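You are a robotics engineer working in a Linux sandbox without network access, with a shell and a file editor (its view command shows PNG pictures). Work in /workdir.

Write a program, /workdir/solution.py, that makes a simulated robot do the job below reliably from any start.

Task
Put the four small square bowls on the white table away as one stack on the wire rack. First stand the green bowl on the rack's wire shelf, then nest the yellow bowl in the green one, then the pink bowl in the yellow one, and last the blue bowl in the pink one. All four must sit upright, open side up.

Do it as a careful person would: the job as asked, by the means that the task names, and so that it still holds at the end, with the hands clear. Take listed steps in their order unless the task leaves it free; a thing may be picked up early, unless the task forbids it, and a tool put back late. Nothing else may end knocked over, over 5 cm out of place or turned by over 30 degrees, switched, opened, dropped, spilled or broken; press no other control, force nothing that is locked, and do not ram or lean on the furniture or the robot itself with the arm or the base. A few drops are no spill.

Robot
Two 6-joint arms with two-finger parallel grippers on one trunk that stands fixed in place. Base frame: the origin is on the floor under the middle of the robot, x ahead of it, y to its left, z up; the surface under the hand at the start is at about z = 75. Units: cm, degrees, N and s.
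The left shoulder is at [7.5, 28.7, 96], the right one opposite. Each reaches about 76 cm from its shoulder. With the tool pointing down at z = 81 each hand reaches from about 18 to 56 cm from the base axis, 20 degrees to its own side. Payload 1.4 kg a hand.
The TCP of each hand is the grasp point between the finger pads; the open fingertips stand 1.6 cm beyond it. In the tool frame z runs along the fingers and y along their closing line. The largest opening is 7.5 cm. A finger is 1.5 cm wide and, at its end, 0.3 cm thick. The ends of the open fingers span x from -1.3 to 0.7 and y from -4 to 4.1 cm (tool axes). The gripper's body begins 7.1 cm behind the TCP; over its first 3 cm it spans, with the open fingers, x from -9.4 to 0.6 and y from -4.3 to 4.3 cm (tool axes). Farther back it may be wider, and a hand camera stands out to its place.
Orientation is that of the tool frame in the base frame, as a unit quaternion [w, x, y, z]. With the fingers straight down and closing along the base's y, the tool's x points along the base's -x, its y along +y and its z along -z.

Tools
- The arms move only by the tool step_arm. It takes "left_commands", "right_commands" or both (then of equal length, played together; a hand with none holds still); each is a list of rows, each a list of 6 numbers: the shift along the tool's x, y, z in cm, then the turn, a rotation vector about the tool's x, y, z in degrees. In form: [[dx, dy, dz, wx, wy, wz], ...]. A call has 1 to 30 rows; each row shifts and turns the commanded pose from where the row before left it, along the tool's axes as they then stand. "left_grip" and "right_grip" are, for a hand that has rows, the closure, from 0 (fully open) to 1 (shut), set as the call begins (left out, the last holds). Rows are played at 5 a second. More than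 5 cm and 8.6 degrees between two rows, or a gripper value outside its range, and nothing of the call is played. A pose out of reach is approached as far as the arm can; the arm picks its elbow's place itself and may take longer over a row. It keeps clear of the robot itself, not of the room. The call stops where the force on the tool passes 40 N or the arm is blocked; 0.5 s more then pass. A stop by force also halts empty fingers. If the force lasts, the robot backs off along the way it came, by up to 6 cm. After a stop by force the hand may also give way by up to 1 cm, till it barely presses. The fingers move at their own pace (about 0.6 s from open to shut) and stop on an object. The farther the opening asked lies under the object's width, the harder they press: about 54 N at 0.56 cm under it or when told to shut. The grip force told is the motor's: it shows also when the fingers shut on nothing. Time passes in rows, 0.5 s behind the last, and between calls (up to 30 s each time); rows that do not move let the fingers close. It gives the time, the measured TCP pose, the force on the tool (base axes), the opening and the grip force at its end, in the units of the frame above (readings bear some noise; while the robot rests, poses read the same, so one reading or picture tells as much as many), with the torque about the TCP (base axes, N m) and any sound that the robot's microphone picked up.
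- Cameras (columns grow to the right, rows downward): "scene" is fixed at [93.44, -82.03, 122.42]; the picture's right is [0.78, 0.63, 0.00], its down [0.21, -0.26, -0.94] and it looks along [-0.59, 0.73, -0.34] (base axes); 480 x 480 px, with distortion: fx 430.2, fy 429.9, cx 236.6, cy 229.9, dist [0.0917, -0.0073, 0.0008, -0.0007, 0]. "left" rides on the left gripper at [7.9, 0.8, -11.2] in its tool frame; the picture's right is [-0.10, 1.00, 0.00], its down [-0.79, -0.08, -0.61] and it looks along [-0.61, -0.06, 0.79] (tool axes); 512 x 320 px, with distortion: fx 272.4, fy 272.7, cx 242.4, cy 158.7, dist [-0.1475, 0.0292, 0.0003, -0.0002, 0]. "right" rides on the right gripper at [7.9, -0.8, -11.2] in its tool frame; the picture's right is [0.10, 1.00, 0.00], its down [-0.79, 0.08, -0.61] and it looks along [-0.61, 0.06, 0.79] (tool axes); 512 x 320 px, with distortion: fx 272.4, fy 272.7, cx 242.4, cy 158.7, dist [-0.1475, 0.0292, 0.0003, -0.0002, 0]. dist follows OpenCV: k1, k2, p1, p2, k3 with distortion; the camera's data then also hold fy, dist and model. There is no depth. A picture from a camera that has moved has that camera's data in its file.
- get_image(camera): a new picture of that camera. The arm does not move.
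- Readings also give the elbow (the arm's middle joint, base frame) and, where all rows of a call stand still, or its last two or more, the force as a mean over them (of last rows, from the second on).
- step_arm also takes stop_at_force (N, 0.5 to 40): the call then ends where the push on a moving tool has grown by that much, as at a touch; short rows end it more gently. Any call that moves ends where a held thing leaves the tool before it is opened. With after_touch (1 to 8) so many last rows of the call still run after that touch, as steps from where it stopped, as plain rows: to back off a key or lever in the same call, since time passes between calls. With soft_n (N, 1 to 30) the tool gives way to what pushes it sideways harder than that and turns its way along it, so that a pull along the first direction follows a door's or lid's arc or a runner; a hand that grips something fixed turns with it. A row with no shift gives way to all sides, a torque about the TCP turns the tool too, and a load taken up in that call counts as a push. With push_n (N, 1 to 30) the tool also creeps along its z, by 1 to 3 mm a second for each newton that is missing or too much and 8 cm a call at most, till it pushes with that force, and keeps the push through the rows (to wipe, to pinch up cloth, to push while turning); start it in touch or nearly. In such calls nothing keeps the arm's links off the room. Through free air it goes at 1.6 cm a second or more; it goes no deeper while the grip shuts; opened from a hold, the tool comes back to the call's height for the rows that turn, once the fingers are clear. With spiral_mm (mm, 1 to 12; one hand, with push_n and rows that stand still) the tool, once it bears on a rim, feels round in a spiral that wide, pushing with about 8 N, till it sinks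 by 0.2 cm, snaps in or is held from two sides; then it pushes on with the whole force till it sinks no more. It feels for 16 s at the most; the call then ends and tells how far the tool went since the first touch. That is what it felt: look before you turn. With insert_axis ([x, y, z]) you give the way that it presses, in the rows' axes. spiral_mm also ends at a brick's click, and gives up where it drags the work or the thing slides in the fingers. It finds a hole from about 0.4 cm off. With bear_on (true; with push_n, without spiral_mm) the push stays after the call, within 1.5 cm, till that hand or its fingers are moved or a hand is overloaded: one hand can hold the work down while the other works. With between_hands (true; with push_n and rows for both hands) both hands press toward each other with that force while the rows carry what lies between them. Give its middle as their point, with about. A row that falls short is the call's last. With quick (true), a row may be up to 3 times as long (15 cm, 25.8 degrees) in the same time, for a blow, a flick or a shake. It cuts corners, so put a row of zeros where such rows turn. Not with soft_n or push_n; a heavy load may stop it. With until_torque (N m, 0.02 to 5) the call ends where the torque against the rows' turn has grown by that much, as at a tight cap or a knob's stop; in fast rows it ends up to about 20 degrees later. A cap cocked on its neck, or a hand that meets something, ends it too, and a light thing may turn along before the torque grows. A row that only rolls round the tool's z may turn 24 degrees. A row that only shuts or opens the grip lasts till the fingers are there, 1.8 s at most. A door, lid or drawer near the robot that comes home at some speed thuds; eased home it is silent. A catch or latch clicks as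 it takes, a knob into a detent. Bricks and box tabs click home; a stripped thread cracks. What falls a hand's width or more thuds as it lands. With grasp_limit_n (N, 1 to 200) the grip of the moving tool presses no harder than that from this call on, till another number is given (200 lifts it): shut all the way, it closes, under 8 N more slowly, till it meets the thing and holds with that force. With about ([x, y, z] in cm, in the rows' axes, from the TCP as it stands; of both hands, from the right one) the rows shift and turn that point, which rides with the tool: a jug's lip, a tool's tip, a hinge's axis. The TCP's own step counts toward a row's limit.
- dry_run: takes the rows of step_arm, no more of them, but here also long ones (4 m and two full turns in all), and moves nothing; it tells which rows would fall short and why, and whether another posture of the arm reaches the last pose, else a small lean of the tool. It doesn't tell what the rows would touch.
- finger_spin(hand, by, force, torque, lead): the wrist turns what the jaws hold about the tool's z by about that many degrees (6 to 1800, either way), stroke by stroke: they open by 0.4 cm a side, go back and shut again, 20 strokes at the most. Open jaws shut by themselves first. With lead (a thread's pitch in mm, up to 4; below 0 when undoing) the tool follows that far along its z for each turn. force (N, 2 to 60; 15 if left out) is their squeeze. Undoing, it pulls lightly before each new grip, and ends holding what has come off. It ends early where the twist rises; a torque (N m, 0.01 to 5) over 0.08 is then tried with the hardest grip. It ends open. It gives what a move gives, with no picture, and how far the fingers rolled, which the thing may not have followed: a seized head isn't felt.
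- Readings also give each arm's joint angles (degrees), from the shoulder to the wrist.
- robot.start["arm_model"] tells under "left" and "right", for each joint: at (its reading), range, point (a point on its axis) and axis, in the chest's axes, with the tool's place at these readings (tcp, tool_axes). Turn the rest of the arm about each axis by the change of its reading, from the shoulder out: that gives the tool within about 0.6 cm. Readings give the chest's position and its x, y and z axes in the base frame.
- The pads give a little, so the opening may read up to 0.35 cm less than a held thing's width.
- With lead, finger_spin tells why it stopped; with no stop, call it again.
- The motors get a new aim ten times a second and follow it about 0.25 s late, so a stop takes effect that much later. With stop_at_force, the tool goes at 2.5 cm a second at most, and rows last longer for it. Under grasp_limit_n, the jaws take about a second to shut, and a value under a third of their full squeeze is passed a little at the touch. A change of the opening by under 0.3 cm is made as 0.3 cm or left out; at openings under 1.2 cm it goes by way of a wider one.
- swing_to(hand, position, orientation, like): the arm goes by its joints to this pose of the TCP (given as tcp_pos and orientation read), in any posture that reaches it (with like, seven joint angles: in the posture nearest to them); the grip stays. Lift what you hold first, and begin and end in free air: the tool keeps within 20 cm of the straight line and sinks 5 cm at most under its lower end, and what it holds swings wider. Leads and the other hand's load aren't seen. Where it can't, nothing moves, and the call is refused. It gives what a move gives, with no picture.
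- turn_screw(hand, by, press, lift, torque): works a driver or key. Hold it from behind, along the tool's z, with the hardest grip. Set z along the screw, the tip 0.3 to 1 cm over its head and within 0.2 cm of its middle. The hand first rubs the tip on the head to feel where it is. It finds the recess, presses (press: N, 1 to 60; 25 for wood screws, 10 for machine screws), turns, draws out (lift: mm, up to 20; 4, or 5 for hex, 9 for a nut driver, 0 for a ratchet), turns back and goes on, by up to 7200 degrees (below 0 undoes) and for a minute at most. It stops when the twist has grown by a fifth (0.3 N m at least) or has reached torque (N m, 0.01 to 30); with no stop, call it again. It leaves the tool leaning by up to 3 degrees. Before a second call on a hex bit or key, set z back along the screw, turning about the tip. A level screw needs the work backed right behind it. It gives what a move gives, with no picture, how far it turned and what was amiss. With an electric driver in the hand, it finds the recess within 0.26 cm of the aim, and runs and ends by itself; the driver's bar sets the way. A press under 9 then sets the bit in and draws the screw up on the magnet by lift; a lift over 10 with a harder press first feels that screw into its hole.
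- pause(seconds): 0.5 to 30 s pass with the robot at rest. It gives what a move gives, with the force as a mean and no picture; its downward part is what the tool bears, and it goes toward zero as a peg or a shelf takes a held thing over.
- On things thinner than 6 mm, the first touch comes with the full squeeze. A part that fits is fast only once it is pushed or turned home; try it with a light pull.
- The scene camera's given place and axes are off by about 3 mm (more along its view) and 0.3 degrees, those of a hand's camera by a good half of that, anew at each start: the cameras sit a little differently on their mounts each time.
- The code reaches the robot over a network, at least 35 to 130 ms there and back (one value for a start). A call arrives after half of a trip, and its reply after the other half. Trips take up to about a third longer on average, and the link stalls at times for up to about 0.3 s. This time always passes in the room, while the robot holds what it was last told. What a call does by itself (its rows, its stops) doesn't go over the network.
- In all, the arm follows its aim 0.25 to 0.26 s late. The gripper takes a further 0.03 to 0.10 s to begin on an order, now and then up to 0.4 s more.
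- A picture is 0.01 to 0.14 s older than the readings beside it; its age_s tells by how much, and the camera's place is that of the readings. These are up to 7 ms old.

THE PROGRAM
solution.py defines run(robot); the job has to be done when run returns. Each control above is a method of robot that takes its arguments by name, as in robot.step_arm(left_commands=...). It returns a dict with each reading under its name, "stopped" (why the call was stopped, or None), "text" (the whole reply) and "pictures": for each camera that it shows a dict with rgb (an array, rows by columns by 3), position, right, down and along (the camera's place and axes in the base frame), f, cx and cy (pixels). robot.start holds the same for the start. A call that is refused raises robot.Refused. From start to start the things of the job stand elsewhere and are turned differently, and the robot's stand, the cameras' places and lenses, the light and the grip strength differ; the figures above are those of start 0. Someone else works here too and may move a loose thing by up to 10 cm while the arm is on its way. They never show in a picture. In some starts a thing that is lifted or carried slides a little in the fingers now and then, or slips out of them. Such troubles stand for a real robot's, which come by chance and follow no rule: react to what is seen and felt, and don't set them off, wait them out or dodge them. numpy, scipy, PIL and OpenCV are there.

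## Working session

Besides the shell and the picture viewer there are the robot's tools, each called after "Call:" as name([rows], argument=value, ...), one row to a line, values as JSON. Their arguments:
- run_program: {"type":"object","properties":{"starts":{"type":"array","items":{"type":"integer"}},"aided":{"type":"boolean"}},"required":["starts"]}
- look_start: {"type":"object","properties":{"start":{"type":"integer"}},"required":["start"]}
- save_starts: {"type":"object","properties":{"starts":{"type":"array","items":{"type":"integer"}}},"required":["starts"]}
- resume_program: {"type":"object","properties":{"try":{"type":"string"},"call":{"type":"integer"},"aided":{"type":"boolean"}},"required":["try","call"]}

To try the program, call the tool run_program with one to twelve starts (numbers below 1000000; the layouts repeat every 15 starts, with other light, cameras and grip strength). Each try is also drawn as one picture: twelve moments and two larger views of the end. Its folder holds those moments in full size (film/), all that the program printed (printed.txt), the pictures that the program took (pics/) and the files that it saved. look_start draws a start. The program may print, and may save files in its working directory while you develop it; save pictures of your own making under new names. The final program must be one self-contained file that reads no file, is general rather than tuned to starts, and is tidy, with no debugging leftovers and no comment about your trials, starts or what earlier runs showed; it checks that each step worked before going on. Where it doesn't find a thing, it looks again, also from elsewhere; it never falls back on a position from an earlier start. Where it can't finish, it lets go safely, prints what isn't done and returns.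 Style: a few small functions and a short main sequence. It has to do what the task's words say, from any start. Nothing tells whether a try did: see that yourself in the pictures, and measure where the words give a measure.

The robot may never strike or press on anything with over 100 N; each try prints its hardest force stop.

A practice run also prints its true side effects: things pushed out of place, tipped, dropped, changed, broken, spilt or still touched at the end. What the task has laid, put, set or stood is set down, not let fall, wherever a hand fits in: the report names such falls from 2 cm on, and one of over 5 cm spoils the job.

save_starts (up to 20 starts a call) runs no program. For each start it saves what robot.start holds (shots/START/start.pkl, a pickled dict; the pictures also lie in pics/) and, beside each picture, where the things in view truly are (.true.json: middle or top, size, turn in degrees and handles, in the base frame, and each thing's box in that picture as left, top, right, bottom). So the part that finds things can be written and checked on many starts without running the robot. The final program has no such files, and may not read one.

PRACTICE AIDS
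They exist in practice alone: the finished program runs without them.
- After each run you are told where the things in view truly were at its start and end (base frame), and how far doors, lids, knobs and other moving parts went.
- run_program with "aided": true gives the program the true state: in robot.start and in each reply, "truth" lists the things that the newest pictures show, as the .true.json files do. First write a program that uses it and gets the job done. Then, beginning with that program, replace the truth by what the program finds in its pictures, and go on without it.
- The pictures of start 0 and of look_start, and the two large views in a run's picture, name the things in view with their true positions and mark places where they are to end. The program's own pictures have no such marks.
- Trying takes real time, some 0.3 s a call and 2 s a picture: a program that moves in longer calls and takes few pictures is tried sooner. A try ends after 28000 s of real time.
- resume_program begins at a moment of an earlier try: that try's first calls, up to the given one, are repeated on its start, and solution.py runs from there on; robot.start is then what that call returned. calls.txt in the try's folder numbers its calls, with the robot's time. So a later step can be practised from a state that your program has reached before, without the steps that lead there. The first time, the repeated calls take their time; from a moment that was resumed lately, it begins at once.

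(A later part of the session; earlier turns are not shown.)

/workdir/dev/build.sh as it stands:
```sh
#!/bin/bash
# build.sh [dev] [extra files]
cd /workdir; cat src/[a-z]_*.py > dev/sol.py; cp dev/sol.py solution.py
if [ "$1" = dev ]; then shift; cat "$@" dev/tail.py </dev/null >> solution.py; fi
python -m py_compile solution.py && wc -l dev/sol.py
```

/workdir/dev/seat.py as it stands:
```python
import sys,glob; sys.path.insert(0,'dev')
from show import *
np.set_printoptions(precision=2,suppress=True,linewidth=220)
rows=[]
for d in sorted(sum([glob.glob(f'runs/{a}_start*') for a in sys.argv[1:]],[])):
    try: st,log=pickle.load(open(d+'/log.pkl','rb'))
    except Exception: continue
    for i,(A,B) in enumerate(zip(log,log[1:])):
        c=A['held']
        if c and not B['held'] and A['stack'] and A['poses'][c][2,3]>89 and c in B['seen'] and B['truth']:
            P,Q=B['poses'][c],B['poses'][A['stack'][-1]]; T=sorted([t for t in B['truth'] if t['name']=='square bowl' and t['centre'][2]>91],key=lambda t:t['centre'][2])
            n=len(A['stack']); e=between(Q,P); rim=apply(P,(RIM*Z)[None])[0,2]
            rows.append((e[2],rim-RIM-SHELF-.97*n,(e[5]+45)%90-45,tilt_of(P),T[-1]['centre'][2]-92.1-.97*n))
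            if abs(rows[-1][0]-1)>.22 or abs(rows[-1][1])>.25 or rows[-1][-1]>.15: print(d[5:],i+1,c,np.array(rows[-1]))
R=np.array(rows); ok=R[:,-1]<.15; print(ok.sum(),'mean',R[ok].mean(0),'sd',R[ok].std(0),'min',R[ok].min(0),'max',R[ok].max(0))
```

```bash
cd /workdir && ls runs/027_start51 && tail -12 runs/027_start51/calls.txt | cut -c1-400; cat dev/tail.py; cat dev/marg.py | head -60
```

```text
calls.txt
film
film.png
pics
printed.txt
solution.py
179 381.8 s get_image
180 388.4 s step_arm
181 391.8 s step_arm
182 391.9 s get_image
183 394.9 s pause
184 395.0 s get_image
185 400.2 s step_arm
186 400.3 s get_image
187 403.3 s pause
188 403.4 s get_image
189 406.1 s step_arm
190 406.9 s swing_to


# ================================================================ development logging
import pickle, time, traceback
np.set_printoptions(precision=2, suppress=True, linewidth=200)
_LOG = []; _TXT = open('log.txt', 'w'); _S = {}
def say(*a): print(*a, file=_TXT, flush=True)
def brief(T): return '(%.2f %.2f %.2f yaw %.1f tilt %.1f)' % (*T[:3, 3], np.degrees(np.arctan2(T[1, 0] - T[0, 1], T[0, 0] + T[1, 1])), tilt_of(T))
class Spy:
    def __init__(s, robot): s._r = robot; s.start = robot.start; s.Refused = robot.Refused; s.last = robot.start; s.n = 0
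    def __getattr__(s, name):
        def call(**k):
            r = getattr(s._r, name)(**k); s.last = r; s.n += 1
            if name == 'get_image': s.pic = r['pictures'][k['camera']]
            if name == 'step_arm':
                h = 'left' if 'left_commands' in k else 'right'; s.arm_reply = r; _S['t'] = r['t']
                say('   call', s.n, h, len(k[h + '_commands']), 'rows t', r['t'], 'tcp', r[h + '_tcp_pos'], 'F', r[h + '_force'], 'w', r[h + '_gripper_width'], r[h + '_finger_force'], r['stopped'] or '', [(x, r[x]) for x in r if 'sound' in x or 'short' in x or 'hear' in x] or '')
                if r['stopped']: say(r['text'])
            return r
        return call
def _truth(world):
    th = world.robot.last.get('truth') or []
    return [t for t in th if t['name'] == 'square bowl']
_look = World.look
def look(self, arm=None):
    lost = set(self.lost); before = copy.deepcopy(self.belief); ih = self.belief.pose('grasp') if self.held else None; t0 = time.process_time()
    seen = _look(self, arm); view, cam = self.shots[-1]
    say('LOOK', len(_LOG), 'call', self.robot.n, arm.hand if arm else 'scene', sorted(seen), 'cpu %.1f' % (time.process_time() - t0), 'cal', self.belief.error(arm.hand) if arm else '', self.belief.error(arm.hand + ' flex') if arm else '')
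    T = _truth(self); poses = {}
    for c in ORDER:
        if c == self.held: P = self.belief.tool(self.holder, self.holder.angles) @ inv(self.belief.pose('grasp'))
        elif c in self.belief.slots: P = self.bowl(c)
        else: continue
        poses[c] = P
        if c not in seen: continue
        m = (P @ [0, 0, 2.2, 1])[:3]; s = ''
        if T:
            t = min(T, key=lambda t: norm(t['centre'] - m)); yaw = np.degrees(np.arctan2(P[1, 0] - P[0, 1], P[0, 0] + P[1, 1]))
            s = 'err %s yaw %.1f truetilt %s z %s' % (m - t['centre'], (yaw - t['yaw'] + 45) % 90 - 45, t['tilt'], t['foot_top_z'])
        say('      ', c, brief(P), s, ('inhand %s' % self.belief.error('grasp')) if c == self.held else '')
    if T: say('       truth', [(t['centre'], t['yaw'], t['tilt']) for t in T if t['centre'][2] > 77.25 or t['tilt']])
    _LOG.append(dict(call=self.robot.n, hand=arm and arm.hand, pic=self.robot.pic, angles=arm and arm.angles, opening=arm and arm.opening, before=before.__dict__, after=copy.deepcopy(self.belief.__dict__), camera=cam, poses=poses,
                     seen=sorted(seen), lost=lost, held=self.held, holder=self.holder and self.holder.hand, stack=list(self.stack), rack=self.rack, truth=self.robot.last.get('truth')))
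    return seen
World.look = look
_observe = Belief.observe
def observe(self, view, colour, held=False):
    view.why = (); r = _observe(self, view, colour, held)
    if view.why and self is _S['w'].belief: say('        obs', colour, 'ok' if r else 'NO', np.array(view.why))
    return r
Belief.observe = observe
_init = World.__init__
def init(self, robot): _init(self, robot); _S['w'] = self
World.__init__ = init
_settle = Arm.settle
def settle(self, within):
    a = between(self.fk(self.angles), self.fk(self.goal)); n = self.robot.n; _settle(self, within); b = between(self.fk(self.angles), self.fk(self.goal))
    say('   settle', within, '%.2f/%.1f -> %.2f/%.1f in' % (norm(a[:3]), norm(a[3:]), norm(b[:3]), norm(b[3:])), self.robot.n - n, 'slack %.1f' % self.slack(self.goal), 'lead', self.lead)
Arm.settle = settle
def _wrap(name, show=None):
    f = globals()[name]
    def g(*a, **k):
        say('>>', name, *[x.hand if isinstance(x, Arm) else x for x in a if isinstance(x, (str, Arm))]); t0 = time.process_time()
        try: r = f(*a, **k)
        except Trouble as e: say('!! TROUBLE in', name, e); _S.setdefault('troubles', []).append(f'{name}: {e}'); raise
        if show: say('<<', name, show(r, *a), 'cpu %.1f' % (time.process_time() - t0))
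        return r
    globals()[name] = g
def _kind(g):
    i = np.abs(wall_grasps() - g).sum((2, 3)); k, w = np.unravel_index(i.argmin(), i.shape); return PITCHES[k], w
for _n in ('pick', 'nest', 'set_down', 'locate', 'locate_rack', 'free_hands', 'survey', 'check_rack', 'bring_over', 'let_go', 'take_out'):
    if _n in globals(): _wrap(_n)
_wrap('find_rack', lambda r, *a: (brief(r[0]), round(float(r[1]), 2)))
_wrap('in_place', lambda r, w, c: (r, between(w.bowl(w.stack[-1]) if w.stack else w.rack, w.bowl(c))[:3].round(2).tolist(), round(float(tilt_of(w.bowl(c))), 1)))
_wrap('shelf_spot', lambda r, w: (brief(r), brief(inv(w.rack) @ r)))
_wrap('choose', lambda r, *a: (r[0].hand, _kind(r[2]), r[3] is not None and brief(r[3]), 'lean %.0f' % norm(between(r[1], r[2])[3:])))
_run = run
def run(robot):
    t0 = time.process_time()
    try: _run(Spy(robot))
    except Exception: say(traceback.format_exc()); print(traceback.format_exc()[-400:])
    print('looks', len(_LOG), 'cpu %.0f' % (time.process_time() - t0), 't', _S.get('t'), list(dict.fromkeys(_S.get('troubles', []))), len(_S.get('troubles', [])))
    pickle.dump(({k: v for k, v in robot.start.items()}, _LOG), open('log.pkl', 'wb'))
"""margins: python dev/marg.py 012"""
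import sys,glob; sys.path.insert(0,'dev')
from show import *
np.set_printoptions(precision=1,suppress=True,linewidth=220)
def yaw_of(P): return np.degrees(np.arctan2(P[1,0]-P[0,1],P[0,0]+P[1,1]))
for d in sorted(sum([glob.glob(f'runs/{a}_start*') for a in sys.argv[1:]],[]),key=lambda d:(d[:8],int(d.split('start')[1]))):
    try: w,log=load_run(d[5:])
    except Exception as e: continue
    out=[]; slide=0
    for A,B in zip(log,log[1:]):
        T=lambda L:[t for t in L['truth'] or [] if t['name']=='square bowl']
        def true(L,c):
            m=(L['poses'][c]@[0,0,2.2,1])[:3]; t=min(T(L),key=lambda t:norm((t['centre']-m)*(1,1,3))); return t,m-t['centre'],(yaw_of(L['poses'][c])-t['yaw']+45)%90-45
        if not T(A) or not T(B): continue
        if A['held']:
            b=Belief(); b.__dict__=A['after']; e=b.error('grasp'); slide=max(slide,norm(e[3:]))
        if A['held'] and not B['held']:
            c=A['held']; h,eh,yh=true(A,c)
            if A['stack'] and A['poses'][c][2,3]>89:
                s,es,ys=true(A,A['stack'][0]); s2=true(B,A['stack'][0])[0]
                out.append(f"{c[0]} rel{eh-es} y{(h['yaw']-s['yaw']+45)%90-45:.0f} mv{norm(np.subtract(s2['centre'],s['centre'])):.1f}/{abs((s2['yaw']-s['yaw']+45)%90-45):.0f}")
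            else:
                s2=true(B,c)[0]; out.append(f"{c[0]} ez{eh[2]:.1f} y{(s2['yaw']-h['yaw']+45)%90-45:.0f}")
    print(d[5:],'slide %.0f'%slide,' | '.join(out))
```

View /workdir/runs/027_start51/film.png

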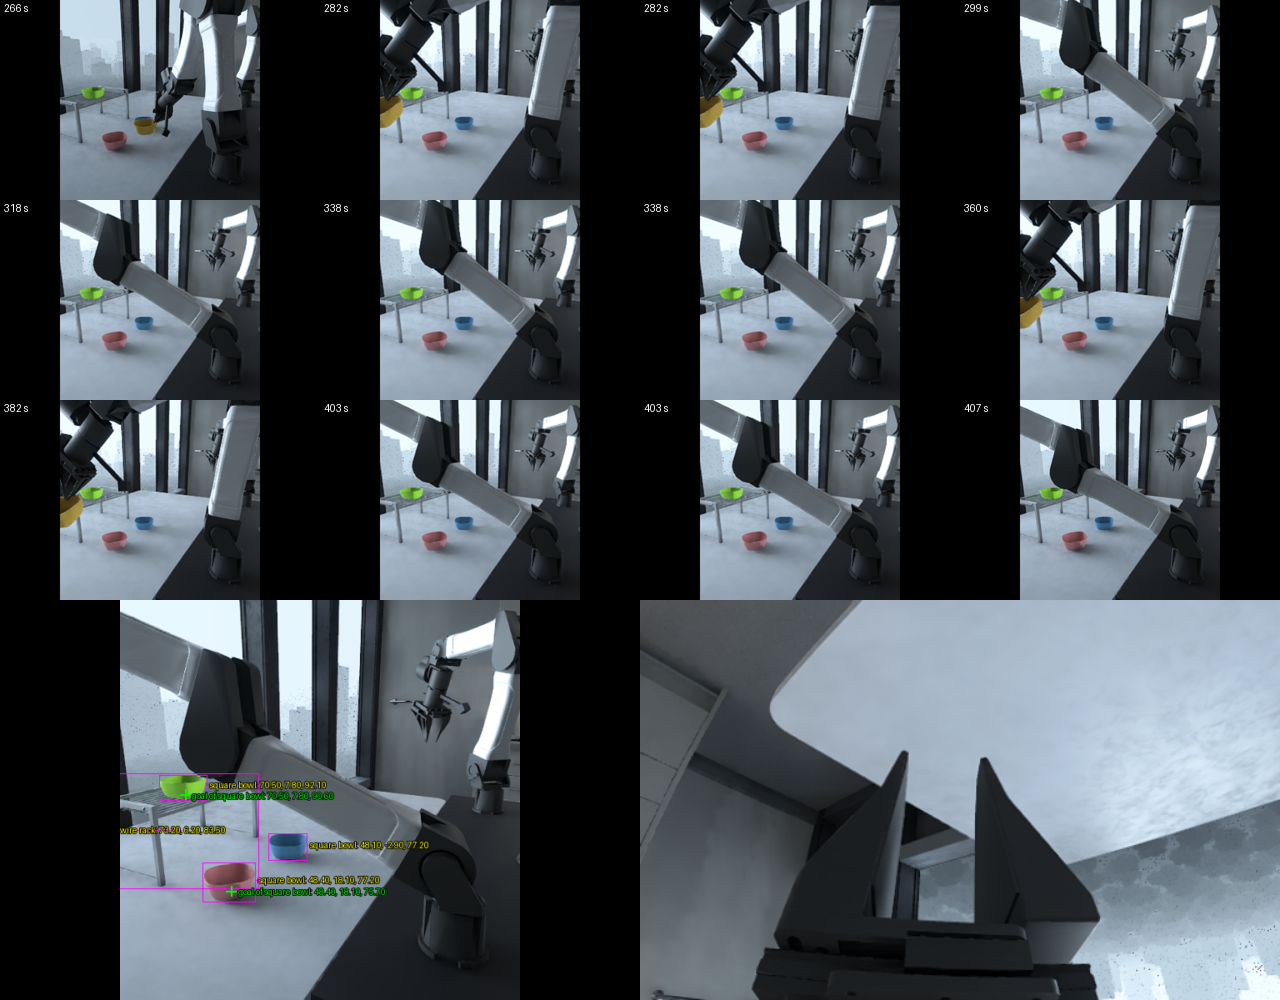

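```bash
cd /workdir && grep -h "stopped in\|was stopped" runs/0[12]*/log.txt | cut -c1-200 | sort | uniq -c | sort -rn | head; python - <<'E'
import glob,re,numpy as np
rows=[]
for f in glob.glob('runs/02[0-2]_*/log.txt')+glob.glob('runs/01[5-9]_*/log.txt'):
    F=None
    for l in open(f):
        m=re.search(r"F \[(.*?)\]",l)
        if l.startswith('   call') and m: F=np.linalg.norm(eval('['+m.group(1)+']'))
        m=re.search(r"slack (\S+)",l)
        if m and F is not None: rows.append((float(m.group(1)),F))
r=np.array(rows)
for a,b in [(0,0.25),(0.25,0.45),(0.45,0.65),(0.65,0.95),(0.95,1.5),(1.5,3),(3,99)]:
    s=r[(r[:,0]>=a)&(r[:,0]<b),1]
    if len(s): print(a,b,len(s),np.percentile(s,[50,90,100]).round(1))
E
```

```text
      1 !! TROUBLE in set_down the right arm was stopped (row 12 steps farther than a row can; nothing moved)
      1 !! TROUBLE in pick the right arm was stopped (it fell short)
      1 !! TROUBLE in bring_over the right arm was stopped (row 12 steps farther than a row can; nothing moved)
0 0.25 1 [12.2 12.2 12.2]
0.25 0.45 1 [1.6 1.6 1.6]
0.45 0.65 5 [14.5 15.  15. ]
0.65 0.95 13 [ 7.8 15.1 17.6]
0.95 1.5 96 [ 8.7 15.6 18.1]
1.5 3 622 [ 5.9 11.2 17.3]
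3 99 1957 [ 3.8  8.  15.3]
```

```bash
cd /workdir && dev/build.sh dev
```

```text
1223 dev/sol.py
```

Call:
run_program(starts=[78,81,82,83,86,88,89,93,96,97,101,103], aided=true)

```text
start 78: the program ran to its end; ended at 193 s after 94 calls; force stops 0; side effects: none; picture: runs/028_start78/film.png
truly, at the start (base frame, cm): square bowl middle [71.3, -22.2, 77.2], turned -26.0 degrees; wire rack top [68.1, 7.9, 89.9], turned -90.0 degrees; square bowl middle [27.7, 14.1, 77.2], turned 6.0 degrees; green bowl top [71.3, -22.2, 75.4], turned -26.0 degrees; square bowl middle [46.8, 17.7, 77.2], turned -128.0 degrees; yellow bowl top [27.7, 14.1, 75.4], turned 6.0 degrees; square bowl middle [48.6, -5.4, 77.2], turned -172.0 degrees; pink bowl top [46.8, 17.7, 75.4], turned -128.0 degrees
truly, at the end (base frame, cm): square bowl middle [63.7, 4.4, 92.1], turned 15.0 degrees; wire rack top [68.1, 7.9, 89.9], turned -90.0 degrees; square bowl middle [63.7, 4.4, 93.1], turned 105.0 degrees; green bowl top [63.7, 4.4, 90.3], turned 15.0 degrees; square bowl middle [63.7, 4.4, 94.0], turned -75.0 degrees; yellow bowl top [63.7, 4.4, 91.3], turned 105.0 degrees; square bowl middle [63.7, 4.4, 95.0], turned -165.0 degrees; pink bowl top [63.7, 4.4, 92.3], turned -75.0 degrees
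looks 29 cpu 27 t 192.6 [] 0

start 81: the program ran to its end; ended at 272 s after 123 calls; force stops 0; side effects: none; picture: runs/028_start81/film.png
truly, at the start (base frame, cm): square bowl middle [65.5, -31.8, 77.2], turned 150.0 degrees; wire rack top [73.0, 6.6, 89.9], turned -90.0 degrees; square bowl middle [32.2, 8.0, 77.2], turned 8.0 degrees; green bowl top [65.5, -31.8, 75.4], turned 150.0 degrees; square bowl middle [48.4, 18.1, 77.2], turned 141.0 degrees; yellow bowl top [32.2, 8.0, 75.4], turned 8.0 degrees; square bowl middle [48.1, -2.9, 77.2], turned 30.0 degrees; pink bowl top [48.4, 18.1, 75.4], turned 141.0 degrees
truly, at the end (base frame, cm): square bowl middle [70.6, 3.3, 92.1], turned 174.0 degrees; wire rack top [73.0, 6.6, 89.9], turned -90.0 degrees; square bowl middle [70.6, 3.3, 93.1], turned 84.0 degrees; green bowl top [70.6, 3.3, 90.3], turned 174.0 degrees; square bowl middle [70.6, 3.3, 94.0], turned 174.0 degrees; yellow bowl top [70.6, 3.3, 91.3], turned 84.0 degrees; square bowl middle [70.6, 3.3, 95.0], turned 84.0 degrees; pink bowl top [70.6, 3.3, 92.3], turned 174.0 degrees
looks 34 cpu 38 t 272.2 [] 0

start 82: the program ran to its end; ended at 231 s after 116 calls; force stops 0; side effects: none; picture: runs/028_start82/film.png
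truly, at the start (base frame, cm): square bowl middle [66.7, -24.2, 77.2], turned 8.0 degrees; wire rack top [76.3, 6.6, 89.9], turned -90.0 degrees; square bowl middle [37.9, -0.5, 77.2], turned -15.0 degrees; green bowl top [66.7, -24.2, 75.4], turned 8.0 degrees; square bowl middle [52.2, 16.2, 77.2], turned -149.0 degrees; yellow bowl top [37.9, -0.5, 75.4], turned -15.0 degrees; square bowl middle [54.9, -10.8, 77.2], turned -110.0 degrees; pink bowl top [52.2, 16.2, 75.4], turned -149.0 degrees
truly, at the end (base frame, cm): square bowl middle [72.4, -3.4, 92.1], turned 61.0 degrees; wire rack top [76.3, 6.6, 89.9], turned -90.0 degrees; square bowl middle [72.4, -3.4, 93.1], turned 61.0 degrees; green bowl top [72.4, -3.4, 90.3], turned 61.0 degrees; square bowl middle [72.4, -3.4, 94.0], turned -119.0 degrees; yellow bowl top [72.4, -3.4, 91.3], turned 61.0 degrees; square bowl middle [72.4, -3.4, 95.0], turned -29.0 degrees; pink bowl top [72.4, -3.4, 92.3], turned -119.0 degrees
looks 31 cpu 28 t 231.2 ['pick: the yellow bowl has moved'] 1

start 83: the program ran to its end; ended at 186 s after 99 calls; force stops 0; side effects: none; picture: runs/028_start83/film.png
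truly, at the start (base frame, cm): square bowl middle [71.5, -43.8, 77.2], turned -96.0 degrees; wire rack top [68.1, -8.9, 89.9], turned -90.0 degrees; square bowl middle [28.0, -7.3, 77.2], turned 75.0 degrees; square bowl middle [43.4, 3.0, 77.2], turned 73.0 degrees; yellow bowl top [28.0, -7.3, 75.4], turned 75.0 degrees; square bowl middle [44.9, -21.7, 77.2], turned 167.0 degrees; pink bowl top [43.4, 3.0, 75.4], turned 73.0 degrees
truly, at the end (base frame, cm): square bowl middle [68.4, -9.8, 92.1], turned -28.0 degrees; wire rack top [68.1, -8.9, 89.9], turned -90.0 degrees; square bowl middle [68.4, -9.8, 93.1], turned -28.0 degrees; green bowl top [68.4, -9.8, 90.3], turned -28.0 degrees; square bowl middle [68.4, -9.8, 94.0], turned 62.0 degrees; yellow bowl top [68.4, -9.8, 91.3], turned -28.0 degrees; square bowl middle [68.4, -9.8, 95.0], turned -118.0 degrees; pink bowl top [68.4, -9.8, 92.3], turned 62.0 degrees
looks 29 cpu 25 t 186.0 [] 0

start 86: the program ran to its end; ended at 178 s after 93 calls; force stops 0; side effects: none; picture: runs/028_start86/film.png
truly, at the start (base frame, cm): square bowl middle [63.7, -37.9, 77.2], turned -74.0 degrees; wire rack top [73.1, -7.7, 89.9], turned -90.0 degrees; square bowl middle [33.0, -6.5, 77.2], turned -126.0 degrees; green bowl top [63.7, -37.9, 75.4], turned -74.0 degrees; square bowl middle [49.0, -3.5, 77.2], turned 25.0 degrees; yellow bowl top [33.0, -6.5, 75.4], turned -126.0 degrees; square bowl middle [53.0, -23.9, 77.2], turned -79.0 degrees; pink bowl top [49.0, -3.5, 75.4], turned 25.0 degrees
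truly, at the end (base frame, cm): square bowl middle [69.2, -14.4, 92.1], turned -104.0 degrees; wire rack top [73.1, -7.7, 89.9], turned -90.0 degrees; square bowl middle [69.2, -14.4, 93.1], turned 166.0 degrees; green bowl top [69.2, -14.4, 90.3], turned -104.0 degrees; square bowl middle [69.2, -14.4, 94.0], turned -14.0 degrees; yellow bowl top [69.2, -14.4, 91.3], turned 166.0 degrees; square bowl middle [69.2, -14.4, 95.0], turned -104.0 degrees; pink bowl top [69.2, -14.4, 92.3], turned -14.0 degrees
looks 29 cpu 27 t 177.5 [] 0

start 88: the program ran to its end; ended at 198 s after 102 calls; force stops 0; side effects: none; picture: runs/028_start88/film.png
truly, at the start (base frame, cm): square bowl middle [69.4, -20.6, 77.2], turned 114.0 degrees; wire rack top [68.1, 11.6, 89.9], turned -90.0 degrees; square bowl middle [32.1, 11.9, 77.2], turned -178.0 degrees; green bowl top [69.4, -20.6, 75.4], turned 114.0 degrees; square bowl middle [45.4, 26.5, 77.2], turned -175.0 degrees; yellow bowl top [32.1, 11.9, 75.4], turned -178.0 degrees; square bowl middle [49.5, 6.0, 77.2], turned 30.0 degrees
truly, at the end (base frame, cm): square bowl middle [65.7, 5.2, 92.1], turned 89.0 degrees; wire rack top [68.1, 11.6, 89.9], turned -90.0 degrees; square bowl middle [65.7, 5.2, 93.1], turned -91.0 degrees; green bowl top [65.7, 5.2, 90.3], turned 89.0 degrees; square bowl middle [65.7, 5.2, 94.0], turned 179.0 degrees; yellow bowl top [65.7, 5.2, 91.3], turned -91.0 degrees; square bowl middle [65.7, 5.2, 95.0], turned -1.0 degrees; pink bowl top [65.7, 5.2, 92.3], turned 179.0 degrees
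looks 29 cpu 21 t 197.7 [] 0

start 89: the program ran to its end; ended at 178 s after 98 calls; force stops 0; side effects: none; picture: runs/028_start89/film.png
truly, at the start (base frame, cm): square bowl middle [56.8, -40.0, 77.2], turned -178.0 degrees; wire rack top [68.1, -9.1, 89.9], turned -90.0 degrees; square bowl middle [32.0, -4.0, 77.2], turned 47.0 degrees; green bowl top [56.8, -40.0, 75.4], turned -178.0 degrees; square bowl middle [50.5, 4.5, 77.2], turned -112.0 degrees; yellow bowl top [32.0, -4.0, 75.4], turned 47.0 degrees; square bowl middle [50.3, -16.4, 77.2], turned 76.0 degrees; pink bowl top [50.5, 4.5, 75.4], turned -112.0 degrees
truly, at the end (base frame, cm): square bowl middle [68.3, -10.0, 92.1], turned -104.0 degrees; square bowl middle [68.3, -10.0, 93.1], turned -14.0 degrees; square bowl middle [68.3, -10.0, 94.0], turned -104.0 degrees; square bowl middle [68.3, -10.0, 95.0], turned 76.0 degrees
looks 29 cpu 21 t 178.2 [] 0

start 93: the program ran to its end; ended at 202 s after 106 calls; force stops 0; side effects: none; picture: runs/028_start93/film.png
truly, at the start (base frame, cm): square bowl middle [71.3, -22.2, 77.2], turned -26.0 degrees; wire rack top [68.1, 7.9, 89.9], turned -90.0 degrees; square bowl middle [27.7, 14.1, 77.2], turned 6.0 degrees; green bowl top [71.3, -22.2, 75.4], turned -26.0 degrees; square bowl middle [46.8, 17.7, 77.2], turned -128.0 degrees; yellow bowl top [27.7, 14.1, 75.4], turned 6.0 degrees; square bowl middle [48.6, -5.4, 77.2], turned -172.0 degrees; pink bowl top [46.8, 17.7, 75.4], turned -128.0 degrees
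truly, at the end (base frame, cm): square bowl middle [66.0, 1.2, 92.1], turned -2.0 degrees; wire rack top [68.1, 7.9, 89.9], turned -90.0 degrees; square bowl middle [66.0, 1.2, 93.1], turned 88.0 degrees; green bowl top [66.0, 1.2, 90.3], turned -2.0 degrees; square bowl middle [66.0, 1.2, 94.0], turned -92.0 degrees; yellow bowl top [66.0, 1.2, 91.3], turned 88.0 degrees; square bowl middle [66.0, 1.2, 95.2], turned 178.0 degrees; pink bowl top [66.0, 1.2, 92.3], turned -92.0 degrees
looks 29 cpu 29 t 202.2 [] 0

start 96: the program ran to its end; ended at 236 s after 114 calls; force stops 0; side effects: none; picture: runs/028_start96/film.png
truly, at the start (base frame, cm): square bowl middle [65.5, -31.8, 77.2], turned 150.0 degrees; wire rack top [73.0, 6.6, 89.9], turned -90.0 degrees; square bowl middle [32.2, 8.0, 77.2], turned 8.0 degrees; green bowl top [65.5, -31.8, 75.4], turned 150.0 degrees; square bowl middle [48.4, 18.1, 77.2], turned 141.0 degrees; yellow bowl top [32.2, 8.0, 75.4], turned 8.0 degrees; square bowl middle [48.1, -2.9, 77.2], turned 30.0 degrees; pink bowl top [48.4, 18.1, 75.4], turned 141.0 degrees
truly, at the end (base frame, cm): square bowl middle [69.1, 5.9, 92.1], turned -179.0 degrees; square bowl middle [69.1, 5.9, 93.1], turned 91.0 degrees; green bowl top [69.1, 5.9, 90.3], turned -179.0 degrees; square bowl middle [69.1, 5.9, 94.0], turned -179.0 degrees; yellow bowl top [69.1, 5.9, 91.3], turned 91.0 degrees; square bowl middle [69.1, 6.0, 95.0], turned 91.0 degrees; pink bowl top [69.1, 5.9, 92.3], turned -179.0 degrees
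looks 34 cpu 40 t 236.2 [] 0

start 97: the program ran to its end; ended at 246 s after 128 calls; force stops 0; side effects: none; picture: runs/028_start97/film.png
truly, at the start (base frame, cm): square bowl middle [66.7, -24.2, 77.2], turned 8.0 degrees; wire rack top [76.3, 6.6, 89.9], turned -90.0 degrees; square bowl middle [37.9, -0.5, 77.2], turned -15.0 degrees; green bowl top [66.7, -24.2, 75.4], turned 8.0 degrees; square bowl middle [52.2, 16.2, 77.2], turned -149.0 degrees; yellow bowl top [37.9, -0.5, 75.4], turned -15.0 degrees; square bowl middle [54.9, -10.8, 77.2], turned -110.0 degrees; pink bowl top [52.2, 16.2, 75.4], turned -149.0 degrees
truly, at the end (base frame, cm): square bowl middle [72.4, -1.1, 92.1], turned 60.0 degrees; wire rack top [76.3, 6.6, 89.9], turned -90.0 degrees; square bowl middle [72.4, -1.1, 93.1], turned -30.0 degrees; green bowl top [72.4, -1.1, 90.3], turned 60.0 degrees; square bowl middle [72.4, -1.1, 94.0], turned -120.0 degrees; yellow bowl top [72.4, -1.1, 91.3], turned -30.0 degrees; square bowl middle [72.4, -1.1, 95.0], turned -30.0 degrees; pink bowl top [72.4, -1.1, 92.3], turned -120.0 degrees
looks 34 cpu 30 t 246.4 [] 0

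start 101: the program ran to its end; ended at 175 s after 100 calls; force stops 0; side effects: none; picture: runs/028_start101/film.png
truly, at the start (base frame, cm): square bowl middle [63.7, -37.9, 77.2], turned -74.0 degrees; wire rack top [73.1, -7.7, 89.9], turned -90.0 degrees; square bowl middle [33.0, -6.5, 77.2], turned -126.0 degrees; green bowl top [63.7, -37.9, 75.4], turned -74.0 degrees; square bowl middle [49.0, -3.5, 77.2], turned 25.0 degrees; yellow bowl top [33.0, -6.5, 75.4], turned -126.0 degrees; square bowl middle [53.0, -23.9, 77.2], turned -79.0 degrees; pink bowl top [49.0, -3.5, 75.4], turned 25.0 degrees
truly, at the end (base frame, cm): square bowl middle [69.5, -14.5, 92.1], turned -103.0 degrees; wire rack top [73.1, -7.7, 89.9], turned -90.0 degrees; square bowl middle [69.5, -14.5, 93.1], turned 167.0 degrees; green bowl top [69.5, -14.5, 90.3], turned -103.0 degrees; square bowl middle [69.5, -14.5, 94.0], turned -13.0 degrees; yellow bowl top [69.5, -14.5, 91.3], turned 167.0 degrees; square bowl middle [69.5, -14.5, 95.0], turned -103.0 degrees; pink bowl top [69.5, -14.5, 92.3], turned -13.0 degrees
looks 29 cpu 22 t 175.0 [] 0

start 103: the program ran to its end; ended at 202 s after 98 calls; force stops 0; side effects: none; picture: runs/028_start103/film.png
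truly, at the start (base frame, cm): square bowl middle [69.4, -20.6, 77.2], turned 114.0 degrees; wire rack top [68.1, 11.6, 89.9], turned -90.0 degrees; square bowl middle [32.1, 11.9, 77.2], turned -178.0 degrees; green bowl top [69.4, -20.6, 75.4], turned 114.0 degrees; square bowl middle [45.4, 26.5, 77.2], turned -175.0 degrees; yellow bowl top [32.1, 11.9, 75.4], turned -178.0 degrees; square bowl middle [49.5, 6.0, 77.2], turned 30.0 degrees
truly, at the end (base frame, cm): square bowl middle [65.9, 5.3, 92.1], turned 91.0 degrees; wire rack top [68.1, 11.6, 89.9], turned -90.0 degrees; square bowl middle [65.9, 5.3, 93.1], turned -89.0 degrees; green bowl top [65.9, 5.3, 90.3], turned 91.0 degrees; square bowl middle [65.9, 5.3, 94.0], turned -179.0 degrees; yellow bowl top [65.9, 5.3, 91.3], turned -89.0 degrees; square bowl middle [65.9, 5.3, 95.0], turned 1.0 degrees; pink bowl top [65.9, 5.3, 92.3], turned -179.0 degrees
looks 29 cpu 23 t 202.4 [] 0
```

```bash
cd /workdir && tail -40 runs/028_start93/log.txt | cut -c1-260; python dev/rel.py 028 | tail -50; python dev/seat.py 2>&1 | tail -20
```

```text
   settle 1 0.30/0.9 -> 0.30/0.9 in 0 slack 13.4 lead [-0.15 -0.5   0.2   0.2  -0.13 -0.15]
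LOOK 25 call 90 left ['blue'] cpu 0.0 cal [ 0.86  0.01  0.2   1.03  1.45  4.11  0.64 -0.44  0.03] [0. 0. 0. 0. 0. 0.]
       blue (47.66 -5.06 79.67 yaw 7.2 tilt 1.3) err [ 0.17 -0.51  0.37] yaw 1.2 truetilt 2 z [79.1, 83.9] inhand [ 0.06  0.14  0.07 -0.37  0.61 -0.98]
       truth [([65.9, 1.3, 92.1], 0.0, 0), ([65.9, 1.3, 93.1], 90.0, 0), ([65.9, 1.3, 94.0], -90.0, 0), ([47.5, -4.6, 81.5], -174.0, 2)]
>> nest left
   call 91 left 23 rows t 181.4 tcp [64.17, 5.65, 102.87] F [-11.5, 3.6, -3.9] w 0.26 51.4  
   settle 0.7 0.43/0.5 -> 0.43/0.5 in 0 slack 2.5 lead [ 0.15  0.5  -0.2  -0.2   0.25  0.25]
LOOK 26 call 92 left ['blue', 'pink'] cpu 0.1 cal [ 0.85  0.01  0.18  1.05  1.45  4.11  0.64 -0.43  0.03] [ 0.09 -0.06 -0.07  0.06  0.07 -0.03]
       pink (66.50 1.02 91.91 yaw 89.3 tilt 0.7) err [ 0.59 -0.3   0.11] yaw -0.7 truetilt 0 z [91.8, 96.2] 
       blue (64.92 1.41 98.16 yaw -1.6 tilt 0.1) err [0.23 0.01 0.26] yaw 0.4 truetilt 1 z [97.8, 102.4] inhand [ 0.08  0.16  0.05 -0.45  1.11 -1.06]
       truth [([65.9, 1.3, 92.1], 0.0, 0), ([65.9, 1.3, 93.1], 90.0, 0), ([65.9, 1.3, 94.0], -90.0, 0), ([64.7, 1.4, 100.1], 178.0, 1)]
   call 93 left 4 rows t 182.9 tcp [65.03, 5.6, 100.74] F [0.4, -1.8, 1.3] w 0.26 50.7  
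   call 94 left 1 rows t 183.8 tcp [65.23, 5.46, 100.76] F [-6.0, 2.6, -1.5] w 0.26 50.6  
   call 95 left 1 rows t 184.6 tcp [65.2, 5.33, 100.88] F [-6.0, 2.6, -2.6] w 0.26 51.2  
   settle 0.25 0.43/0.9 -> 0.06/0.1 in 2 slack 2.6 lead [-0.1   0.45 -0.2  -0.58 -0.25 -0.14]
LOOK 27 call 96 left ['blue', 'pink'] cpu 0.1 cal [ 0.85  0.02  0.18  1.03  1.45  4.11  0.64 -0.43  0.03] [ 0.05 -0.02  0.06 -0.1  -0.03  0.04]
       pink (66.50 1.04 91.93 yaw 87.7 tilt 0.5) err [ 0.6  -0.28  0.13] yaw -2.3 truetilt 0 z [91.8, 96.2] 
       blue (66.18 1.22 96.13 yaw -0.6 tilt 0.4) err [ 0.38 -0.1   0.23] yaw 0.4 truetilt 1 z [95.8, 100.3] inhand [ 0.11  0.17  0.06 -0.39  1.16 -1.32]
       truth [([65.9, 1.3, 92.1], 0.0, 0), ([65.9, 1.3, 93.1], 90.0, 0), ([65.9, 1.3, 94.0], -90.0, 0), ([65.8, 1.3, 98.1], 179.0, 1)]
   call 97 left 3 rows t 185.9 tcp [65.61, 5.22, 99.59] F [-5.5, 1.8, -0.2] w 0.26 50.3  
   settle 0.5 0.11/0.4 -> 0.11/0.4 in 0 slack 2.8 lead [ 0.15  0.5   0.2  -0.58  0.25  0.25]
>> let_go left
   call 98 left 3 rows t 187.2 tcp [65.68, 5.21, 99.66] F [1.4, -1.1, 2.0] w 1.46 0.2  
   call 99 left 4 rows t 188.6 tcp [65.21, 5.42, 100.89] F [6.3, -3.3, -0.8] w 1.46 0.1  
   settle inf 0.67/0.5 -> 0.67/0.5 in 0 slack 2.5 lead [ 0.15 -0.5  -0.2   0.2   0.25  0.25]
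   call 100 left 9 rows t 190.9 tcp [60.59, 6.59, 102.93] F [8.0, -2.6, 1.7] w 1.46 0.0  
   settle 1 0.28/0.7 -> 0.28/0.7 in 0 slack 5.7 lead [-0.15 -0.5   0.2  -0.2  -0.25 -0.25]
   call 101 left 3 rows t 192.3 tcp [60.61, 6.57, 102.88] F [6.3, -2.5, 0.8] w 2.95 0.0  
LOOK 28 call 102 left ['blue', 'green'] cpu 0.1 cal [ 0.86  0.02  0.19  1.03  1.45  4.11  0.64 -0.44  0.03] [ 0.04  0.04  0.02 -0.02  0.02  0.02]
       green (66.53 0.79 89.97 yaw 88.9 tilt 1.0) err [ 0.51 -0.37  0.07] yaw 0.9 truetilt 0 z [89.9, 94.3] 
       blue (66.56 1.02 93.10 yaw 87.3 tilt 2.8) err [ 0.54 -0.28  0.1 ] yaw -0.7 truetilt 3 z [92.7, 97.6] 
       truth [([66.0, 1.2, 92.1], -2.0, 0), ([66.0, 1.2, 93.1], 88.0, 0), ([66.0, 1.2, 94.0], -92.0, 0), ([66.0, 1.2, 95.2], 178.0, 3)]
>> in_place blue
<< in_place (np.True_, [0.25, 0.03, 1.16], 2.8) cpu 0.0
>> free_hands
   call 103 left 3 rows t 193.6 tcp [60.61, 6.56, 102.89] F [4.9, -1.8, 0.7] w 2.95 0.1  
   call 104 right 3 rows t 194.7 tcp [23.94, -47.81, 102.25] F [1.2, -0.1, 0.5] w 2.95 0.0  
   call 105 left 30 rows t 201.3 tcp [24.67, 47.94, 102.15] F [2.4, 0.9, 1.4] w 2.95 0.1  
   call 106 left 2 rows t 202.2 tcp [24.09, 47.92, 102.23] F [2.3, 0.7, 1.3] w 2.95 0.0  
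   settle 0.7 0.18/0.5 -> 0.18/0.5 in 0 slack 5.4 lead [ 0.15 -0.5   0.2   0.2   0.25  0.25]
028_start83 b off [0.12 0.18 0.82] low 0.59 up [0.47 0.62 2.81] yaw   0 pitch  56 reach 63 | mv [ 0.2 -0.2]  1 tilt 0 high -0.0 
028_start81 y off [0.01 0.03 1.53] low 0.64 up [0.11 0.64 3.33] yaw  -5 pitch  57 reach 70 | mv [-0.   0.1] -3 tilt 0 high 0.0 
028_start82 p off [-0.    0.24  1.54] low 0.68 up [0.39 0.64 3.  ] yaw   1 pitch  58 reach 70 | mv [0.  0.1]  1 tilt 0 high -0.0 
028_start81 p off [-0.04 -0.13  1.13] low 0.70 up [0.16 0.43 3.17] yaw   1 pitch  56 reach 69 | mv [-0.2 -0. ]  1 tilt 0 high -0.0 
028_start82 b off [-0.07 -0.35  0.95] low 0.78 up [0.16 0.   3.06] yaw  -1 pitch  59 reach 69 | mv [-0.  -0.1]  0 tilt 0 high -0.0 
028_start81 b off [0.33 0.17 1.28] low 0.95 up [0.43 0.66 3.53] yaw   0 pitch  55 reach 68 | mv [-0.   0.2] -4 tilt 0 high -0.0 
028_start96 p off [-0.04 -0.13  0.97] low 0.97 up [0.07 0.13 2.68] yaw   1 pitch  56 reach 65 | mv [-0.2 -0. ]  0 tilt 1 high 0.1 
028_start83 p off [0.18 0.19 0.98] low 0.98 up [0.52 0.51 2.48] yaw  -2 pitch  48 reach 63 | mv [-0.1  0.1]  0 tilt 0 high -0.0 
028_start78 y off [0.12 0.02 0.99] low 0.99 up [0.25 0.21 2.47] yaw  -4 pitch  44 reach 61 | mv [0. 0.]  0 tilt 0 high 0.0 
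028_start88 y off [-0.23 -0.08  1.29] low 1.03 up [0.01 0.39 2.78] yaw  -2 pitch  48 reach 62 | mv [-0.2 -0.1]  0 tilt 0 high 0.0 
028_start96 b off [-0.12 -0.41  1.47] low 1.05 up [0.03 0.02 3.21] yaw   2 pitch  54 reach 65 | mv [-0.1  0. ]  1 tilt 1 high -0.0 
028_start103 y off [-0.13 -0.07  1.05] low 1.05 up [0.05 0.35 2.57] yaw   0 pitch  49 reach 63 | mv [-0.1  0. ]  0 tilt 0 high 0.0 
028_start86 p off [-0.18 -0.44  1.06] low 1.06 up [0.06 0.02 2.86] yaw  -1 pitch  49 reach 64 | mv [0. 0.]  0 tilt 0 high -0.0 
028_start89 p off [ 0.02 -0.39  1.09] low 1.09 up [0.33 0.12 2.85] yaw  -1 pitch  50 reach 64 | mv [0. 0.]  0 tilt 1 high 0.1 
028_start101 y off [0.2  0.25 1.19] low 1.19 up [0.34 0.54 2.62] yaw   2 pitch  49 reach 62 | mv [ 0.1 -0. ]  0 tilt 0 high 0.0 
028_start101 b off [-0.1  -0.03  1.21] low 1.21 up [0.02 0.52 2.59] yaw  -2 pitch  50 reach 63 | mv [0. 0.]  0 tilt 0 high -0.0 
028_start101 p off [-0.04 -0.27  1.22] low 1.22 up [0.2  0.17 2.61] yaw   1 pitch  49 reach 63 | mv [0. 0.]  1 tilt 0 high -0.0 
028_start78 p off [-0.16 -0.49  1.32] low 1.32 up [ 0.07 -0.08  2.8 ] yaw  -1 pitch  44 reach 62 | mv [-0.  -0.1]  0 tilt 0 high -0.0 
028_start97 b off [0.12 0.46 1.34] low 1.34 up [0.42 0.82 3.47] yaw  -1 pitch  60 reach 71 | mv [0. 0.]  0 tilt 0 high -0.0 
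028_start89 y off [-0.06  0.06  1.35] low 1.35 up [0.37 0.7  2.5 ] yaw   1 pitch  49 reach 63 | mv [0. 0.]  0 tilt 0 high 0.0 
028_start93 p off [-0.14 -0.38  1.37] low 1.37 up [0.1  0.05 2.67] yaw   1 pitch  55 reach 65 | mv [-0.1 -0.1] -1 tilt 0 high -0.0 
028_start103 b off [-0.08 -0.21  1.4 ] low 1.40 up [0.04 0.25 2.92] yaw  -3 pitch  55 reach 63 | mv [0. 0.]  0 tilt 0 high -0.0 
028_start93 y off [0.  0.  1.4] low 1.40 up [0.1  0.37 2.76] yaw  -4 pitch  54 reach 65 | mv [0. 0.] -1 tilt 0 high 0.0 
028_start86 b off [-0.21  0.04  1.41] low 1.41 up [0.04 0.2  2.85] yaw  -2 pitch  49 reach 63 | mv [0. 0.]  0 tilt 1 high -0.0 
028_start78 b off [-0.03 -0.18  1.43] low 1.43 up [0.24 0.1  2.61] yaw  -1 pitch  49 reach 62 | mv [0. 0.]  0 tilt 0 high -0.0 
028_start89 b off [-0.04 -0.16  1.5 ] low 1.50 up [0.21 0.21 2.73] yaw   0 pitch  55 reach 64 | mv [0. 0.]  0 tilt 0 high -0.0 
028_start103 p off [ 0.   -0.33  1.54] low 1.54 up [0.09 0.13 2.68] yaw   2 pitch  55 reach 63 | mv [-0.1  0. ]  0 tilt 0 high -0.0 
028_start83 y off [-0.13  0.03  1.56] low 1.56 up [0.28 0.44 2.65] yaw   2 pitch  50 reach 64 | mv [-0.1  0. ]  1 tilt 0 high 0.0 
028_start97 p off [0.13 0.43 1.62] low 1.62 up [0.28 0.76 2.42] yaw   0 pitch  60 reach 71 | mv [0. 0.]  0 tilt 0 high -0.0 
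028_start88 p off [-0.33 -0.45  1.64] low 1.64 up [-0.13  0.05  2.88] yaw   2 pitch  53 reach 63 | mv [-0.4 -0. ] -1 tilt 2 high 0.1 <<<<
028_start96 y off [-0.22 -0.27  1.71] low 1.71 up [-0.09  0.19  2.72] yaw  -6 pitch  54 reach 66 | mv [-0.1 -0. ] -2 tilt 0 high 0.0 
028_start86 y off [-0.24 -0.08  1.73] low 1.73 up [-0.08  0.38  2.84] yaw   2 pitch  49 reach 63 | mv [0. 0.]  0 tilt 0 high 0.0 
028_start88 b off [-0.12 -0.21  1.77] low 1.77 up [0.09 0.26 3.17] yaw  -2 pitch  54 reach 63 | mv [-0.1 -0. ]  0 tilt 0 high -0.0 
028_start93 b off [-0.11 -0.31  1.84] low 1.84 up [0.09 0.09 3.14] yaw  -1 pitch  54 reach 65 | mv [-0.1 -0.1] -2 tilt 3 high 0.2 <<<<
028_start97 y off [0.14 0.07 1.87] low 1.87 up [0.34 0.4  3.01] yaw  -1 pitch  58 reach 71 | mv [0. 0.] -1 tilt 0 high 0.0 
028_start82 y off [0.13 0.47 2.06] low 2.06 up [0.24 0.78 3.01] yaw   1 pitch  54 reach 70 | mv [0. 0.]  0 tilt 0 high 0.0 
Traceback (most recent call last):
  File "/workdir/dev/seat.py", line 15, in <module>
    R=np.array(rows); ok=R[:,-1]<.15; print(ok.sum(),'mean',R[ok].mean(0),'sd',R[ok].std(0),'min',R[ok].min(0),'max',R[ok].max(0))
                         ~^^^^^^
IndexError: too many indices for array: array is 1-dimensional, but 2 were indexed
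```

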